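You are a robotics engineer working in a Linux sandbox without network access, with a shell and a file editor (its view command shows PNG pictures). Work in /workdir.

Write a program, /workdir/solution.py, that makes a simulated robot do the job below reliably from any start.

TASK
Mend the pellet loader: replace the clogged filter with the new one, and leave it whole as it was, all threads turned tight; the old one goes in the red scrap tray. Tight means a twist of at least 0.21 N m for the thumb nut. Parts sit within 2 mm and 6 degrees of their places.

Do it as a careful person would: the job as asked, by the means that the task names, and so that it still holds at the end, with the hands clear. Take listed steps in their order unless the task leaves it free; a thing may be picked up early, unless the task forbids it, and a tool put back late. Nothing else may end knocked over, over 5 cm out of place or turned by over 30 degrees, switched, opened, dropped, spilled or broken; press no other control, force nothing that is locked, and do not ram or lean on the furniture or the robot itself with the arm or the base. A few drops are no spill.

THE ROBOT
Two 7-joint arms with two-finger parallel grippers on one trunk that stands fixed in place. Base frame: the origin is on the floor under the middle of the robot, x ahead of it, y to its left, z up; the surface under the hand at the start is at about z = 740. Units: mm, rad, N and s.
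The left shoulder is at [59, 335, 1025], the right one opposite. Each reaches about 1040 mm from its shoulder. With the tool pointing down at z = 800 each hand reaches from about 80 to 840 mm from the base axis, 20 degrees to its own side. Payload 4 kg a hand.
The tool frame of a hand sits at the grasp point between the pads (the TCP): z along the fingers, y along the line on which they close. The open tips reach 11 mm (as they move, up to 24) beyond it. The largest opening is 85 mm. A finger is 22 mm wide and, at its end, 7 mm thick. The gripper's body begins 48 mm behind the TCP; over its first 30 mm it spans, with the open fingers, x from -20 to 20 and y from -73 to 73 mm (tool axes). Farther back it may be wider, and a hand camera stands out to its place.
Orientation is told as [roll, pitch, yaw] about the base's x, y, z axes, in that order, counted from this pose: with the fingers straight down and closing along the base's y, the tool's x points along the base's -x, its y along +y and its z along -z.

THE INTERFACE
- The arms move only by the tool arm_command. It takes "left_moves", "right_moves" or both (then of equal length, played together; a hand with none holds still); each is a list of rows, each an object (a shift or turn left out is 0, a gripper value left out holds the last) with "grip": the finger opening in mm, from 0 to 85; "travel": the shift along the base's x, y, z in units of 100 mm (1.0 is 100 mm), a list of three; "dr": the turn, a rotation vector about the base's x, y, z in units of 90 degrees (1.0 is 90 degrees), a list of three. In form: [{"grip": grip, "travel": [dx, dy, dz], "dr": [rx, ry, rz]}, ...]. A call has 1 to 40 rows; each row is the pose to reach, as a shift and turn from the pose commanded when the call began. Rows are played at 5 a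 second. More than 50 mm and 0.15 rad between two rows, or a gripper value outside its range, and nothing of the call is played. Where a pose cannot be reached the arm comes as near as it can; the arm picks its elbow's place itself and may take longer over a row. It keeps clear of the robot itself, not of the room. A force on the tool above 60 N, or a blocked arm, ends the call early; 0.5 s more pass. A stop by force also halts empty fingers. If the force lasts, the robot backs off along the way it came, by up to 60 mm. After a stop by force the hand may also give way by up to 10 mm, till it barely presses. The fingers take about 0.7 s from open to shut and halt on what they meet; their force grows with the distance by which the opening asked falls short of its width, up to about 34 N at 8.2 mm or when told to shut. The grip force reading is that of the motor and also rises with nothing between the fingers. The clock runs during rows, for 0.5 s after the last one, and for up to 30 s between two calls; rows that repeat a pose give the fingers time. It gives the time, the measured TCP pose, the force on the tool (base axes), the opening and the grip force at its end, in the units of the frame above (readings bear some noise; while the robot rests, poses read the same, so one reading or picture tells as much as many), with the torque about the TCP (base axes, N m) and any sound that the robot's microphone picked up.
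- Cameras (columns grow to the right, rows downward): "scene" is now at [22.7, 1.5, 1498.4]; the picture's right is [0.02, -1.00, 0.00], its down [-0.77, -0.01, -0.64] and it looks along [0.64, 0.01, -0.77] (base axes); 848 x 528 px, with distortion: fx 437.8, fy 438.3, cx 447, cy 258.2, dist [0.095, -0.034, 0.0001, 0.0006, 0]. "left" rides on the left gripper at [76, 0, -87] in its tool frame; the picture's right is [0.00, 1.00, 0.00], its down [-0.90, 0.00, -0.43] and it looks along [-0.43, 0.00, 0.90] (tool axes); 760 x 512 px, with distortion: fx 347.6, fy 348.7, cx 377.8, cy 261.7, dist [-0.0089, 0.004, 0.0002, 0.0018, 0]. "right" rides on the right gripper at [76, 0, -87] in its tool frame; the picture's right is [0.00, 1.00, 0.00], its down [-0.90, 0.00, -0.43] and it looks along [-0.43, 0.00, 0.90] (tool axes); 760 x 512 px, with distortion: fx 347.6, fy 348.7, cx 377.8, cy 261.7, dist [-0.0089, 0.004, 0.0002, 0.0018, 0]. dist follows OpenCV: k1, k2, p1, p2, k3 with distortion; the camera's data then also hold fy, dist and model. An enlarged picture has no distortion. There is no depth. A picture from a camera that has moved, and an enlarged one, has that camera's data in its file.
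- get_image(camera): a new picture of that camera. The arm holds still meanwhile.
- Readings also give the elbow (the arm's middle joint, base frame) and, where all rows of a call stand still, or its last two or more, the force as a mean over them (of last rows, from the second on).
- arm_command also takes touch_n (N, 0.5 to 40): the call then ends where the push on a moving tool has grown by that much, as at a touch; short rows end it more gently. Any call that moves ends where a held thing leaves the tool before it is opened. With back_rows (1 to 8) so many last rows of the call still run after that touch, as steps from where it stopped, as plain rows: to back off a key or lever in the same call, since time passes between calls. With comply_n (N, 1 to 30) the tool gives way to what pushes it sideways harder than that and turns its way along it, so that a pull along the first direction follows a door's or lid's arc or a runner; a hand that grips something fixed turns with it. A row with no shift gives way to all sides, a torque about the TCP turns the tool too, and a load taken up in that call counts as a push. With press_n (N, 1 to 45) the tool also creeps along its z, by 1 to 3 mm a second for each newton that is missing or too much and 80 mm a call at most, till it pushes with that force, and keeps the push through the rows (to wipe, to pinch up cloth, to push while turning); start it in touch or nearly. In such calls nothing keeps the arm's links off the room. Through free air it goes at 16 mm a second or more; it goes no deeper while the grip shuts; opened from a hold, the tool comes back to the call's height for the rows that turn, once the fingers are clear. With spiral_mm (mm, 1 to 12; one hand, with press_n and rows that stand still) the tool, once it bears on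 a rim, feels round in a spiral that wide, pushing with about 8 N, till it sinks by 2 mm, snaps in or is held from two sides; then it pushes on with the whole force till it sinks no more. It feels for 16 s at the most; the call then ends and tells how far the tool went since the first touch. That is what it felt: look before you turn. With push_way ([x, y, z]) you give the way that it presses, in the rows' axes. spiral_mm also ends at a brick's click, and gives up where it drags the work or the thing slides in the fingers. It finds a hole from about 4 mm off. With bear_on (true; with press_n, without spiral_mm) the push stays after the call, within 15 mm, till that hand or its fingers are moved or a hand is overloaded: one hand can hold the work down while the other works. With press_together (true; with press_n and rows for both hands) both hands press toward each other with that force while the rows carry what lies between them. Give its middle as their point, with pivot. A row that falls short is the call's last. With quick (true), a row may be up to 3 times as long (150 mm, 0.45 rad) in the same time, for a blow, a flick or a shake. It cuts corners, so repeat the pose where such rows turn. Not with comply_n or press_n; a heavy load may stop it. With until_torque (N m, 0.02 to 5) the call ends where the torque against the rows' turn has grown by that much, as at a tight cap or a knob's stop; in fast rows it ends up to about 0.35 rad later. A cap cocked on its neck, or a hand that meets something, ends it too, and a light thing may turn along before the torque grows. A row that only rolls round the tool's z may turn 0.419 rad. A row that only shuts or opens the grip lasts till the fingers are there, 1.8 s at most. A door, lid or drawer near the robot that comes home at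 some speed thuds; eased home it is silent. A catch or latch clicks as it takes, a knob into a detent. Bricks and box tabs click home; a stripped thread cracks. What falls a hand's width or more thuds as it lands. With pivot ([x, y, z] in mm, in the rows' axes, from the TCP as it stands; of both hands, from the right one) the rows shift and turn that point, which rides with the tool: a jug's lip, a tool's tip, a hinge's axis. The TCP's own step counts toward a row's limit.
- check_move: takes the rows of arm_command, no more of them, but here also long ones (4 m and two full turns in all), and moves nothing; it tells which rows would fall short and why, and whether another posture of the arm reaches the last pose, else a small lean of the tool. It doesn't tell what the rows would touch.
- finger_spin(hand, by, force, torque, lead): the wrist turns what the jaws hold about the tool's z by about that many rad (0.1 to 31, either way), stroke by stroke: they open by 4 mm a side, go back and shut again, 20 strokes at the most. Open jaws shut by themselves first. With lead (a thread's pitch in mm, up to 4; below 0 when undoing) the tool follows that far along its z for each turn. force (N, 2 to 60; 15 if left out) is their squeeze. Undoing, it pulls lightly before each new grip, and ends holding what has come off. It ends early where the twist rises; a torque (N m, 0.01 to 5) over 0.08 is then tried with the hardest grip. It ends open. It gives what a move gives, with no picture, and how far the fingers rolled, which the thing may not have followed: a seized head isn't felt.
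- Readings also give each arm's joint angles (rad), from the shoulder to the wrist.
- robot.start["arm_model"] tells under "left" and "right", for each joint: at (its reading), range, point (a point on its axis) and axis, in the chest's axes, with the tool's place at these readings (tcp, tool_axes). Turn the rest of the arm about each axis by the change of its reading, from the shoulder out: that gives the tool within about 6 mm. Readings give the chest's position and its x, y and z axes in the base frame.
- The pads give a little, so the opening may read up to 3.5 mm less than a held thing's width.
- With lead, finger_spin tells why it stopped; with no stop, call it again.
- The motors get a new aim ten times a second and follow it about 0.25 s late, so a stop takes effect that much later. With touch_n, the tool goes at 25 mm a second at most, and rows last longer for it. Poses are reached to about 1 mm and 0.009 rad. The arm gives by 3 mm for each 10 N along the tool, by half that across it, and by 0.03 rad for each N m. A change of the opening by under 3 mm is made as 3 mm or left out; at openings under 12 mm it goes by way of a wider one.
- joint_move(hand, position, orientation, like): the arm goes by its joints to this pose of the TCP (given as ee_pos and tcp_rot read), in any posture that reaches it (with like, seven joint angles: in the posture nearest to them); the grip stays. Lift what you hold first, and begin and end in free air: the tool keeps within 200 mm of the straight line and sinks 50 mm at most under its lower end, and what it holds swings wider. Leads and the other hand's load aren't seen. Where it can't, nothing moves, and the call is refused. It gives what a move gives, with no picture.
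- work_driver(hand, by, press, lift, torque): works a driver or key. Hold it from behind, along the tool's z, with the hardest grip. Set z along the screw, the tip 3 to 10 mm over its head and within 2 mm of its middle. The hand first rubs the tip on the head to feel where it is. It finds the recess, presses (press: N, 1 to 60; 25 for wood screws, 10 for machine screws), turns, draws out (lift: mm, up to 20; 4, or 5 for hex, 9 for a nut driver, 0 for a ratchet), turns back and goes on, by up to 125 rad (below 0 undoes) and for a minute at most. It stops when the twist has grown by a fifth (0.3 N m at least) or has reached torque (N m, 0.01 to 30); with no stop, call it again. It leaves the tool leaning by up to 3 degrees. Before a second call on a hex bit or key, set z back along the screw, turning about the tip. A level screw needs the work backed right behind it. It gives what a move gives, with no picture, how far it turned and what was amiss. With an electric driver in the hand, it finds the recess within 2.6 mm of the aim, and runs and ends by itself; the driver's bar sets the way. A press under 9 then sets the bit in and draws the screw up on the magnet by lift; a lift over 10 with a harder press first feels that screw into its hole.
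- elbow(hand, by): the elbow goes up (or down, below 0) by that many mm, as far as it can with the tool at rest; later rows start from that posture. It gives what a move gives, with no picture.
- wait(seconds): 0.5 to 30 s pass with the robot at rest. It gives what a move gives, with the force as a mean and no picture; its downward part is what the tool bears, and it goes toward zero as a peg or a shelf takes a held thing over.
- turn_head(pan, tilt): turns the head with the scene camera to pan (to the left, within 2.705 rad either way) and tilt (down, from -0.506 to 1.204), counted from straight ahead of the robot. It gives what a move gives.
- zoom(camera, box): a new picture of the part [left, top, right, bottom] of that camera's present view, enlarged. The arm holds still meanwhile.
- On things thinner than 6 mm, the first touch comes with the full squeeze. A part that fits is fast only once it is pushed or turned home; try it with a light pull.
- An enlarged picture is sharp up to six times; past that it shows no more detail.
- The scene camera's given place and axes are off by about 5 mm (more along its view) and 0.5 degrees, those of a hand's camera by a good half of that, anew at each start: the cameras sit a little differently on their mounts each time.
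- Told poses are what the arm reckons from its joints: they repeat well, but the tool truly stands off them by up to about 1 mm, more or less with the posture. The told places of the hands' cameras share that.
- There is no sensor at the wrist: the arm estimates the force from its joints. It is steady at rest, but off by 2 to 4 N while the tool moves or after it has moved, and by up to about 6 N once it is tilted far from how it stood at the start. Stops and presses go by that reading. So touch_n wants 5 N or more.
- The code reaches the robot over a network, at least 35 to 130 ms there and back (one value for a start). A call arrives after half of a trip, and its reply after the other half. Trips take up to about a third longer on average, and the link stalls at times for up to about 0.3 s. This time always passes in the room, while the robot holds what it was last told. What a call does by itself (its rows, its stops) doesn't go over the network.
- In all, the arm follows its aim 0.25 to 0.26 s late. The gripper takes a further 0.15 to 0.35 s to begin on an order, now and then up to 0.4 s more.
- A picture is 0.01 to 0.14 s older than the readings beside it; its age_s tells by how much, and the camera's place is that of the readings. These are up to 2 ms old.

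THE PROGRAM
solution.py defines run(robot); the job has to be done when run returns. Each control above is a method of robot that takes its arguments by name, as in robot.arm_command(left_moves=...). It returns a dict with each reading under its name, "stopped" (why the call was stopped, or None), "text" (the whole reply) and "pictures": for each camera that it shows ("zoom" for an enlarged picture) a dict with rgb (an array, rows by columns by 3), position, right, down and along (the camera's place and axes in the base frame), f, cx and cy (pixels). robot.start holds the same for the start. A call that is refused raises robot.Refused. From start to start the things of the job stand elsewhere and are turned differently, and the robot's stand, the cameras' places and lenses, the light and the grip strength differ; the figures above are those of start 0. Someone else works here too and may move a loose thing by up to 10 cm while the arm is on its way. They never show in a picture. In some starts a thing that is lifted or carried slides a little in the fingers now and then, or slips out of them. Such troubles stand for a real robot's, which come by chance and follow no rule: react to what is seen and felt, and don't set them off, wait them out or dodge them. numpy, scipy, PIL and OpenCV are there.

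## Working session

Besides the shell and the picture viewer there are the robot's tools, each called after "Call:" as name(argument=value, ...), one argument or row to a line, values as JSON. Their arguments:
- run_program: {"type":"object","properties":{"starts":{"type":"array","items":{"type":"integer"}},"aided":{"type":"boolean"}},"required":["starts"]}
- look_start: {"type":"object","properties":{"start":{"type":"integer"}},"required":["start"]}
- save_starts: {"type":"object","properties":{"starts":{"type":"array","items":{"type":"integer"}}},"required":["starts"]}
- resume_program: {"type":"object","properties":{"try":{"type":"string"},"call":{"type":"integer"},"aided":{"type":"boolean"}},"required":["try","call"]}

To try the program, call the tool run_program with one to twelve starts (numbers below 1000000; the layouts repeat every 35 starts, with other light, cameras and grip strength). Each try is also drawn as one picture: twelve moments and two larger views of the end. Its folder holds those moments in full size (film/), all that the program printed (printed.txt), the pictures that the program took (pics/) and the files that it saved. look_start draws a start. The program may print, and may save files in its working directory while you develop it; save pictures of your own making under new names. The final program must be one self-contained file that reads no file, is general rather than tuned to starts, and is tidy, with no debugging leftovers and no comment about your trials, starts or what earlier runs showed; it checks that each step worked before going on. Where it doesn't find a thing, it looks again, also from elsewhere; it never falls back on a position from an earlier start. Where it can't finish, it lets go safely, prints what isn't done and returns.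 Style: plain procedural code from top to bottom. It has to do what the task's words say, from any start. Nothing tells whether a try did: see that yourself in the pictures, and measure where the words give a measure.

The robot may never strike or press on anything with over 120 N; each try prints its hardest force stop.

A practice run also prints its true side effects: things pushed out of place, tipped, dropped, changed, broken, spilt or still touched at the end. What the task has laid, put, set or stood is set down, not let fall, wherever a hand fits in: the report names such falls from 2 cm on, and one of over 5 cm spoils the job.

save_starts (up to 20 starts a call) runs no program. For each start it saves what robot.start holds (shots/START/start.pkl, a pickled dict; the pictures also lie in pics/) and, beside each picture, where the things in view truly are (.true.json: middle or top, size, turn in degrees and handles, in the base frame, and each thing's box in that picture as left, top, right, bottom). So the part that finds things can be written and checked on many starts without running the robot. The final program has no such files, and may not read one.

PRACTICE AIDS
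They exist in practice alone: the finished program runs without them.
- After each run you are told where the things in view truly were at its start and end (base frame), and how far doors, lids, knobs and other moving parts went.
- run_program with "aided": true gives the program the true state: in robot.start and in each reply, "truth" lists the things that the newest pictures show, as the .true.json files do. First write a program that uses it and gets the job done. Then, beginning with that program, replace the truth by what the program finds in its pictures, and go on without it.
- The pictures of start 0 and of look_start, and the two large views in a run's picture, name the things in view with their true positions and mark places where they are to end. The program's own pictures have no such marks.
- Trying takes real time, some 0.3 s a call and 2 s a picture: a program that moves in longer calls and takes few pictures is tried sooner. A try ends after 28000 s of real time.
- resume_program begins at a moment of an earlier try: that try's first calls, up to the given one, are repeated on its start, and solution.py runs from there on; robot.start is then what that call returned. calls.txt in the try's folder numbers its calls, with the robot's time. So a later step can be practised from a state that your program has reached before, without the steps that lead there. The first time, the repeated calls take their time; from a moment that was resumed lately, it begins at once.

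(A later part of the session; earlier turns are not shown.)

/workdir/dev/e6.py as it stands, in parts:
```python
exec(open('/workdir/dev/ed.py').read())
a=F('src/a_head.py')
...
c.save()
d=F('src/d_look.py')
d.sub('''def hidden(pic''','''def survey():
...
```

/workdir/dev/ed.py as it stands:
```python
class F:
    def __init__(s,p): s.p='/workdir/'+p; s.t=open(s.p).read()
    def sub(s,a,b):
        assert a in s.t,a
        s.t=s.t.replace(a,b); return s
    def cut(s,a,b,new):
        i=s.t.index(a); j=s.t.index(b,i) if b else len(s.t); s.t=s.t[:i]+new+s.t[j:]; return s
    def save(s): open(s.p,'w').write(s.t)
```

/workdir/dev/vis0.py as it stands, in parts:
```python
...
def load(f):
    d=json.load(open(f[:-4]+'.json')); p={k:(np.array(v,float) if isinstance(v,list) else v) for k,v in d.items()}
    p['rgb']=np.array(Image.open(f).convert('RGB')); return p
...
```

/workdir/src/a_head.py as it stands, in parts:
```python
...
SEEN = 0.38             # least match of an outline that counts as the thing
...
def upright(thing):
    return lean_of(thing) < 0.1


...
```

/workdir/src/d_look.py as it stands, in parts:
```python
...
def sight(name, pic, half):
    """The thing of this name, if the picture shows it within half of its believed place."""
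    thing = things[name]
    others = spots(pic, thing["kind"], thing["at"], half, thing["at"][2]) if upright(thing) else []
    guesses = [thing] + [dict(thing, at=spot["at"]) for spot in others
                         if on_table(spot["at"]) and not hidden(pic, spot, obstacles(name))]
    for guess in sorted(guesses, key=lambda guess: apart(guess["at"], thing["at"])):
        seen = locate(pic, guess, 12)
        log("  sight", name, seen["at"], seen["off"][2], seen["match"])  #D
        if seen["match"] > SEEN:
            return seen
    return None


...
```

```bash
cd /workdir && python3 - <<'E'
exec(open('/workdir/dev/ed.py').read())
F('src/d_look.py').sub('''        if seen["match"] > SEEN:
            return seen
    return None
''','''        if seen["match"] > (SEEN if upright(thing) else SEEN - 0.1):
            return seen
    return None
''').save()
E
grep "STEP\|LANDED" runs/031_start155/log.txt | tail -12 | cut -c1-120; grep "STEP\|LANDED" runs/031_start152/log.txt | tail -10| cut -c1-120; python3 - <<'E'
import pickle
def loadall(f):
    out=[]
    with open(f,'rb') as h:
        while True:
            try: out.append(pickle.load(h))
            except EOFError: return out
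for r in ('031_start155','031_start152'): print([(c['step'],c['calls']) for c in loadall(f'/workdir/runs/{r}/checkpoints.pkl')][-12:])
E
```

```text
 630.8 #382 LANDED nut 3 ([618.0, 30.0, 752.0], [732.0, 772.0], 'tilt', 42, 'moved', 28)
 630.8 #382 STEP fasten ('nut 3',) 1
 697.5 #409 STEP fasten ('nut 3',) 2
 699.2 #410 STEP fasten ('nut 3',) 3
 701.0 #411 STEP fasten ('nut 3',) 4
 703.0 #412 STEP fasten ('nut 3',) 5
 703.0 #412 STEP empty_hands () 0
 704.8 #413 STEP empty_hands () 1
 706.6 #414 STEP empty_hands () 2
 707.6 #415 STEP empty_hands () 3
 709.1 #416 STEP empty_hands () 4
 710.7 #417 STEP empty_hands () 5
 572.0 #347 STEP fasten ('nut 2',) 0
 585.3 #358 LANDED nut 2 ([680.0, 230.0, 755.0], [734.0, 776.0], 'tilt', 90, 'moved', 23)
 585.3 #358 STEP fasten ('nut 2',) 1
 595.9 #368 STEP fasten ('nut 2',) 2
 621.2 #376 STEP fasten ('nut 2',) 3
 659.6 #384 STEP fasten ('nut 2',) 4
 685.7 #392 STEP fasten ('nut 2',) 5
 685.7 #392 STEP empty_hands () 0
 685.7 #392 STEP use ('left',) 0
 685.7 #392 STEP use ('right',) 0
[(('fasten', 'nut 2'), 315), (('fasten', 'nut 3'), 360), (('fasten', 'nut 3'), 382), (('fasten', 'nut 3'), 409), (('fasten', 'nut 3'), 410), (('fasten', 'nut 3'), 411), (('empty_hands',), 412), (('empty_hands',), 413), (('empty_hands',), 414), (('empty_hands',), 415), (('empty_hands',), 416), (('empty_hands',), 417)]
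[(('install', 'new filter'), 213), (('install', 'cover'), 230), (('install', 'lid'), 245), (('fasten', 'nut 1'), 260), (('fasten', 'nut 2'), 347), (('fasten', 'nut 2'), 358), (('fasten', 'nut 2'), 368), (('fasten', 'nut 2'), 376), (('fasten', 'nut 2'), 384), (('empty_hands',), 392), (('use', 'left'), 392), (('use', 'right'), 392)]
```

```bash
cd /workdir && ls && wc -l src/*.py
```

```text
dev
pics
runs
shots
solution.py
src
src_019
src_021
src_023
src_026
src_030
src_031
start0
tab.py
  193 src/a_head.py
  223 src/b_motion.py
  380 src/c_vision.py
  202 src/d_look.py
  657 src/e_task.py
 1655 total
```

```bash
cd /workdir && cat src/a_head.py src/b_motion.py
```

```text
"""Changes the filter of the pellet loader.

The thumb nuts, the lid and the filter cover come off and are parked on the table, the clogged
filter goes into the scrap tray, the new one goes in, and everything is put back and tightened.

A hand's state is [x, y, z, heading, tilt]: the pinch point between the pads, the direction in
which its camera stands out, and how far the fingers lean that way. A thing's pose is the middle
of its foot ("at") and its rotation ("rot"). Units: mm, rad, N.
"""
import cv2
import numpy as np
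from scipy.spatial.transform import Rotation

TABLE = 740.0
FRONT, BACK = 425.0, 170.0      # the table is free this far before and behind the loader's middle
SIDE = 500.0                    # a wrist this far to its left is still clear of the wall
AHEAD = np.array([620.0, 0.0, TABLE])   # the middle of what the arms reach on the table
UP = np.array([0.0, 0.0, 1.0])
DOWN = np.diag([-1.0, 1.0, -1.0])

SHOULDER = {"left": np.array([60.0, 330.0, 1025.0]), "right": np.array([60.0, -330.0, 1025.0])}
UPPER_ARM, FOREARM = 421.0, 314.0
REACH = 712.0           # shoulder to wrist, with the elbow still a little bent
WRIST = 326.0           # wrist to pinch point
PINCH = 16.7            # pinch point beyond the TCP

STUD_CIRCLE = 80.0
STUD_ANGLES = np.radians([0, 120, 240])
STUD_TOP = TABLE + 95
THREAD = 7.5            # how far a nut rises before it is free
RISE_PER_RAD = 1.25 / (2 * np.pi)
TIGHT = 0.21            # N m
SEEN = 0.38             # least match of an outline that counts as the thing
NUTS = ["nut 1", "nut 2", "nut 3"]


def toward(angle):
    return np.stack([np.cos(angle), np.sin(angle), 0 * angle], -1)


def circle_of(angles, distance, *size):
    return [(distance * np.cos(angle), distance * np.sin(angle), *size) for angle in angles]


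TRAY_CORNERS = np.array([(75, -60), (75, 60), (-75, 60), (-75, -60), (75, -60)])
TRAY_SIDES = list(zip(TRAY_CORNERS, TRAY_CORNERS[1:]))
TRAY_FLOOR = TABLE + 4

# hold: height of the pinch point over the foot; seat: height of the foot in the loader; entry: height of the foot
# as it meets spigot, bore or stud; rests: how far its axis can lean when it lies on the table;
# solids: cylinders along its axis (x, y, radius, bottom, top).
FILTER = dict(height=72, width=55, hold=57, seat=TABLE + 14, entry=TABLE + 27, rests=(0, np.pi / 2),
              solids=[(0, 0, 28, 0, 72)])
PARTS = {
    "nut": dict(height=18, width=29.5, hold=13, seat=TABLE + 85, entry=STUD_TOP, rests=(0, 0.85, np.pi / 2, np.pi),
                solids=[(0, 0, 9, 0, 7), (0, 0, 14.5, 7, 18)]),
    "lid": dict(height=63, width=34, hold=52, seat=TABLE + 80, entry=STUD_TOP, rests=(0, 2.32, np.pi),
                solids=[(0, 0, 68, 0, 5), (0, 0, 38, 5, 37), (0, 0, 17, 37, 61)]
                + circle_of(STUD_ANGLES, STUD_CIRCLE, 18, 0, 5)),
    "cover": dict(height=29, width=22, hold=24, seat=TABLE + 78, entry=TABLE + 86, rests=(0, 1.05, 2.39, np.pi),
                  solids=[(0, 0, 14, 0, 8), (0, 0, 28, 8, 12.5), (0, 0, 11, 12.5, 29)]),
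    "old filter": FILTER,
    "new filter": FILTER,
    "tray": dict(height=35, solids=[(-18, 0, 57, 0, 4), (18, 0, 57, 0, 4)]
                 + [(*(0.97 * point), 5, 0, 35) for a, b in TRAY_SIDES for point in np.linspace(a, b, 14, endpoint=False)]),
    "housing": dict(solids=[(0, 0, 14, 0, 27), (45, -78, 22, 0, 65), (56, -97, 22, 0, 65)]
                    + circle_of(np.radians(np.arange(0, 360, 12)), 66, 6, 0, 80)
                    + circle_of(STUD_ANGLES, STUD_CIRCLE, 18, 62, 80) + circle_of(STUD_ANGLES, STUD_CIRCLE, 4, 80, 95)),
}

world = {}      # the robot, its last reply and the state of each hand
things = {}     # where everything is believed to be
homes = {}      # where each part belongs


class Setback(Exception):
    """A step did not work, and may be tried again."""


def turn(vector):
    return Rotation.from_rotvec(vector).as_matrix()


def wrap(angle, period=2 * np.pi):
    return (angle + period / 2) % period - period / 2


def yaw_of(rot):
    return np.arctan2(rot[1, 0], rot[0, 0])


def apart(a, b):
    return np.linalg.norm(np.asarray(a)[..., :2] - np.asarray(b)[..., :2], axis=-1)


def thing_at(kind, at, yaw=0.0):
    return {"kind": kind, "at": np.array(at, float), "rot": turn(UP * yaw)}


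def on_axis(thing, height):
    return thing["at"] + height * thing["rot"][:, 2]


def lean_of(thing):
    return np.arccos(np.clip(thing["rot"][2, 2], -1, 1))


def upright(thing):
    return lean_of(thing) < 0.1


def overturned(thing):
    return thing["kind"] == "lid" and lean_of(thing) > 1.5


def turned(thing, vector, pivot):
    return dict(thing, at=pivot + turn(vector) @ (thing["at"] - pivot), rot=turn(vector) @ thing["rot"])


def tool_axes(state):
    return Rotation.from_euler("yz", [state[4], state[3] + np.pi]).as_matrix() @ DOWN


def gripper_boxes(width):
    """Fingers, links, body, wrist and camera as boxes (low corner, high corner) in tool axes from the pinch point."""
    half = width / 2
    tip = np.sqrt(57.5 ** 2 - (half - 5.5) ** 2) - 33 - PINCH
    side = [((-11, half, tip - 10), (11, half + 8, tip)),
            ((-12, half, tip - 40), (12, half + 14, tip - 10)),
            ((-15, half, tip - 60), (15, half + 32, tip - 40)),
            ((-20, min(half, 25), -93), (20, min(half + 36, 73), tip - 60))]
    other = [((a[0], -b[1], a[2]), (b[0], -a[1], b[2])) for a, b in side]
    return np.array(side + other + [((-20, -40, -93), (20, 40, -65)), ((-45, -45, -250), (45, 45, -93)),
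                                    ((55, -20, -140), (100, 20, -93))], float)


def bounds(thing):
    """Upright cylinders (x, y, radius, top, bottom) round the solids of a thing."""
    x, y, radius, bottom, top = np.transpose(PARTS[thing["kind"]]["solids"])
    middle = thing["at"] + np.column_stack([x, y, (bottom + top) / 2]) @ thing["rot"].T
    sine, cosine, half = np.sin(lean_of(thing)), abs(thing["rot"][2, 2]), (top - bottom) / 2
    wide = np.maximum(np.hypot(radius, sine * half), sine * half + cosine * radius)
    high = cosine * half + sine * radius
    return np.column_stack([middle[:, :2], wide, middle[:, 2] + high, middle[:, 2] - high])


def surface(thing):
    """Points round the solids of a thing."""
    rings = [[x, y, z] + share * radius * toward(np.radians(np.arange(0, 360, 15)))
             for x, y, radius, bottom, top in PARTS[thing["kind"]]["solids"] for share, z in ((0.4, bottom), (1, bottom), (1, top))]
    return thing["at"] + np.vstack(rings) @ thing["rot"].T


def lowest(thing):
    return bounds(thing)[:, 4].min()


def obstacles(*without, stray=0):
    """The bounds of everything known; a filter that stands loose gets wider by stray."""
    rows = [np.zeros((0, 5))]
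    for name, thing in things.items():
        if name not in without:
            rows.append(bounds(thing) + [0, 0, stray * ("filter" in name and thing["at"][2] < TABLE + 8), 0, 0])
    return np.vstack(rows)


def in_tray(place, inset=0):
    return (np.abs((place - things["tray"]["at"]) @ things["tray"]["rot"])[:2] < TRAY_CORNERS[1] - inset).all()


def on_table(place):
    return -FRONT < place[0] - things["housing"]["at"][0] < BACK + 60 and apart(place, (0, 0)) > 270


def floor_at(place):
    return TRAY_FLOOR if in_tray(place) else TABLE


def taken_up(point, cylinders):
    level, height = gaps(point[None], cylinders)
    return bool(((level < 3) & (height < 5) & (point[2] > cylinders[:, 4] - 5)).any())


def gaps(points, cylinders):
    """For each point and each cylinder: the level gap between them and the point's height over its top."""
    return apart(points[:, None], cylinders) - cylinders[:, 2], points[:, 2:] - cylinders[:, 3]


def roofed(name):
    """Whether something juts out over a thing on the table, so that it cannot be lifted straight up."""
    points, cylinders = surface(things[name]), obstacles(name)
    under = (gaps(points, cylinders)[0] < -1) & (points[:, 2:] < np.minimum(cylinders[:, 4] - 5, TABLE + 60))
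    return under.any() and lowest(things[name]) < TABLE + 8


# ---------------------------------------------------------------- moving

def reading(hand, name):
    return np.array(world["reply"][f"{hand}_{name}"], float)


def outward(hand, place):
    return np.arctan2(place[1] - SHOULDER[hand][1], place[0] - SHOULDER[hand][0])


def in_reach(hand, state, reach=REACH):
    wrist = state[:3] - WRIST * tool_axes(state)[:, 2]
    return 330 < np.linalg.norm(wrist - SHOULDER[hand]) < reach and max(wrist[1], state[1] - 80) < world["side"]


def handy(hand, state):
    """Whether the state is in reach with the joints of the wrist well within their ranges."""
    if not in_reach(hand, state):
        return False
    way = state[:3] - WRIST * tool_axes(state)[:, 2] - SHOULDER[hand]
    length, side = np.linalg.norm(way), toward(np.arctan2(way[0], -way[1]))
    forearm = turn(side * np.arccos((FOREARM ** 2 + length ** 2 - UPPER_ARM ** 2) / (2 * FOREARM * length))) @ way / length
    first, bend, last = Rotation.from_matrix([np.cross(side, forearm), side, forearm] @ tool_axes(state)).as_euler("ZYZ")
    return abs(first) < 1.9 and 0.45 < bend < 1.9 and abs(wrap(last + np.pi)) < 2.5


def raised(state, by):
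    return state + [0, 0, by, 0, 0]


def tool_pose(hand):
    """The pinch point and the tool's axes as measured."""
    axes = Rotation.from_euler("xyz", reading(hand, "tcp_rot")).as_matrix() @ DOWN
    return reading(hand, "ee_pos") + PINCH * axes[:, 2], axes


def measured(hand):
    point, axes = tool_pose(hand)
    out = outward(hand, point)
    return np.array([*point, out + wrap(np.arctan2(axes[0, 1], -axes[1, 1]) - out), np.arcsin(axes[2, 0])])


def take_measured(hand):
    """Takes the measured pose as the commanded one, as it is in free air and after a stop."""
    world[hand].update(state=measured(hand), aim=tool_pose(hand))


def play(hand, states, grip=None, quick=False):
    """Leads the hand through these states, one row each; a hand that leans to one side is first set level."""
    arm = world[hand]
    roll = Rotation.from_matrix(arm["aim"][1] @ tool_axes(arm["state"]).T).as_rotvec()
    levelling = int(np.linalg.norm(roll) / 0.04)
    states = [arm["state"]] * levelling + states
    for first in range(0, len(states), 40):
        point, axes = arm["aim"]
        rows, spin = [], np.zeros(3)
        for index, state in enumerate(states[first:first + 40], first + 1):
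            new = turn(roll * max(0, 1 - index / (levelling + 1))) @ tool_axes(state)
            short = Rotation.from_matrix(new @ axes.T).as_rotvec()
            long = short * (1 - 2 * np.pi / (np.linalg.norm(short) + 1e-9))
            spin = long if np.linalg.norm(long - spin) < np.linalg.norm(short - spin) else short
            shift = state[:3] - point - PINCH * (new[:, 2] - axes[:, 2])
            rows.append({"travel": (shift / 100).tolist(), "dr": (spin / (np.pi / 2)).tolist()})
            arm.update(state=np.array(state), aim=(state[:3].copy(), new))
        if grip is not None:
            rows[0]["grip"] = float(grip)
        world["reply"] = world["robot"].arm_command(**{hand + "_moves": rows}, quick=quick)
        remark(hand)  #D
        stopped = world["reply"]["stopped"]
        if stopped:
            take_measured(hand)
        if arm["held"] and reading(hand, "grip_width") < arm["held"]["width"] / 2:
            name = put_away(hand)
            things[name]["lost"] = True
            raise Setback(f"the {name} slipped out of the fingers")
        if stopped:
            raise Setback(stopped)


def line(start, goal, step=40.0, spin=0.14):
    count = max(1, int(np.ceil(max(np.linalg.norm((goal - start)[:3]) / step, np.linalg.norm((goal - start)[3:]) / spin))))
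    return [start + (goal - start) * k / count for k in range(1, count + 1)]


def move(hand, goal, step=40.0, grip=None):
    play(hand, line(world[hand]["state"], goal, step), grip)


def set_grip(hand, width):
    play(hand, [world[hand]["state"]], width)


def miss(hand, goal):
    """How far the hand is from a state, with turns counted as the way of its camera."""
    return np.linalg.norm((measured(hand) - goal) * [1, 1, 1, 80, 80])


def settle(hand, goal):
    """In free air: gives the hand time to come to the goal, and tells whether it did; if not, notes where it is."""
    for _ in range(2):
        if miss(hand, goal) < 2:
            return True
        log("settle", measured(hand) - goal, reading(hand, "joint angles"))  #D
        play(hand, [goal] * 4)
    take_measured(hand)
    return False


def body_points(width, held=None):
    """Points on a hand and on what it holds, in tool axes from the pinch point."""
    parts = [np.stack(np.meshgrid(*[np.linspace(a, b, 2 + int((b - a) / 16)) for a, b in zip(low, high)]), -1).reshape(-1, 3)
             for low, high in gripper_boxes(width)]
    return np.vstack(parts + [surface(held)] if held else parts)


def room_round(state, body, cylinders, sideways=False):
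    """The level gap, up to 16 mm, that the hand's body leaves to these cylinders; below zero where it does not fit.

    Only a hand that comes sideways can get under an overhang."""
    points, cylinders = state[:3] + body @ tool_axes(state).T, cylinders[apart(cylinders, state) < 350]
    level, height = gaps(points, cylinders)
    beside = (height < 1.5) & ((points[:, 2:] > cylinders[:, 4] - 5) | (not sideways))
    return level[beside].min(initial=16) if points[:, 2].min() > TABLE + 0.5 else -1


def cross(hand, goal, grip=None):
    """Leads the hand to the goal, over whatever lies between; a load goes no higher than it has to."""
    arm = world[hand]
    start, held = arm["state"], arm["held"]
    step, margin, over = (20, 14, 12) if held else (40, 22, 15)
    body = body_points(max(reading(hand, "grip_width"), grip or 0), held)
    cylinders = obstacles(held["name"] if held else None, stray=100 * (apart(start, goal) > 30))
    way = np.array([start] + line(start, goal, step))
    for state in way[1:-1] if held else []:
        state[2] = TABLE
    for state in way:
        points = state[:3] + body @ tool_axes(state).T
        level, height = gaps(points, cylinders)
        state[2] += max(0, TABLE + 36 - points[:, 2].min(), over - height[level < margin].min(initial=over))
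    z = np.pad(way[:, 2], 1, "edge")
    z = np.max([z[:-2], z[1:-1], z[2:]], 0)
    way[:, 2] = np.minimum(np.maximum.accumulate(z), np.maximum.accumulate(z[::-1])[::-1])
    if way[0, 2] > start[2] + 3:
        move(hand, way[0], 1.2 * step)
    corners = [arm["state"], *way[1:], way[-1]]
    rows = [state for a, b in zip(corners, corners[1:]) for state in line(a, b, 44, 0.141)]
    play(hand, rows + line(way[-1], goal, step) + [goal], grip)
    if not settle(hand, goal) and miss(hand, goal) < 30:
        move(hand, goal)
        settle(hand, goal)


def rest_state(hand):
    return np.array([400, 1.35 * SHOULDER[hand][1], TABLE + 260, 0, 0])


def unfold(hand):
    """Draws the hand up and brings the arm aside by its joints, into a posture that leaves the wrist room to turn."""
    state, now = rest_state(hand), world[hand]["state"]
    if now[2] < state[2] - 30:
        move(hand, raised(now, state[2] - now[2]))
    axes = tool_axes(state)
    try:
        world["reply"] = world["robot"].joint_move(
            hand=hand, position=(state[:3] - PINCH * axes[:, 2]).tolist(),
            orientation=Rotation.from_matrix(axes @ DOWN).as_euler("xyz").tolist(), like=[0, 0.3, 0, 1.5, 0, 1.3, 0])
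    except world["robot"].Refused:
        take_measured(hand)
        cross(hand, state)
    take_measured(hand)


def travel(hand, goal, grip=None):
    """Takes the hand to the goal; where the arm's posture keeps it off, it sets out anew from its rest."""
    for _ in range(2):
        cross(hand, goal, grip)
        if miss(hand, goal) < 10:
            return
        log("TEXT unfolding", goal, measured(hand), reading(hand, "joint angles"))  #D
        unfold(hand)
    raise Setback(f"the {hand} hand does not get there")


def use(hand):
    """Gets the other arm out of this one's way."""
    other = "right" if hand == "left" else "left"
    if apart(world[other]["state"], rest_state(other)) > 30:
        travel(other, rest_state(other))


def held_pose(hand):
    point, axes = tool_pose(hand)
    held = world[hand]["held"]
    return dict(held, at=point + axes @ held["at"], rot=axes @ held["rot"])


def hold(hand, name, thing):
    """Notes that the hand holds this thing, in this pose."""
    point, axes = tool_pose(hand)
    world[hand]["held"] = dict(kind=thing["kind"], name=name, at=(thing["at"] - point) @ axes, rot=axes.T @ thing["rot"],
                               width=reading(hand, "grip_width"))


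def put_away(hand):
    """Notes that what the hand held stays where it is now."""
    pose = held_pose(hand)
    things[pose["name"]] = thing_at(pose["kind"], pose["at"], yaw_of(pose["rot"])) if upright(pose) else pose
    world[hand]["held"] = None
    return pose["name"]


def upright_tilt(held):
    return np.arctan2(held["rot"][0, 2], -held["rot"][2, 2])


def carrying_state(hand, foot, heading):
    """The state in which the held thing stands upright with its foot at this point."""
    held = world[hand]["held"]
    state = np.array([*foot, heading, upright_tilt(held)])
    state[:3] -= tool_axes(state) @ held["at"]
    return state
```

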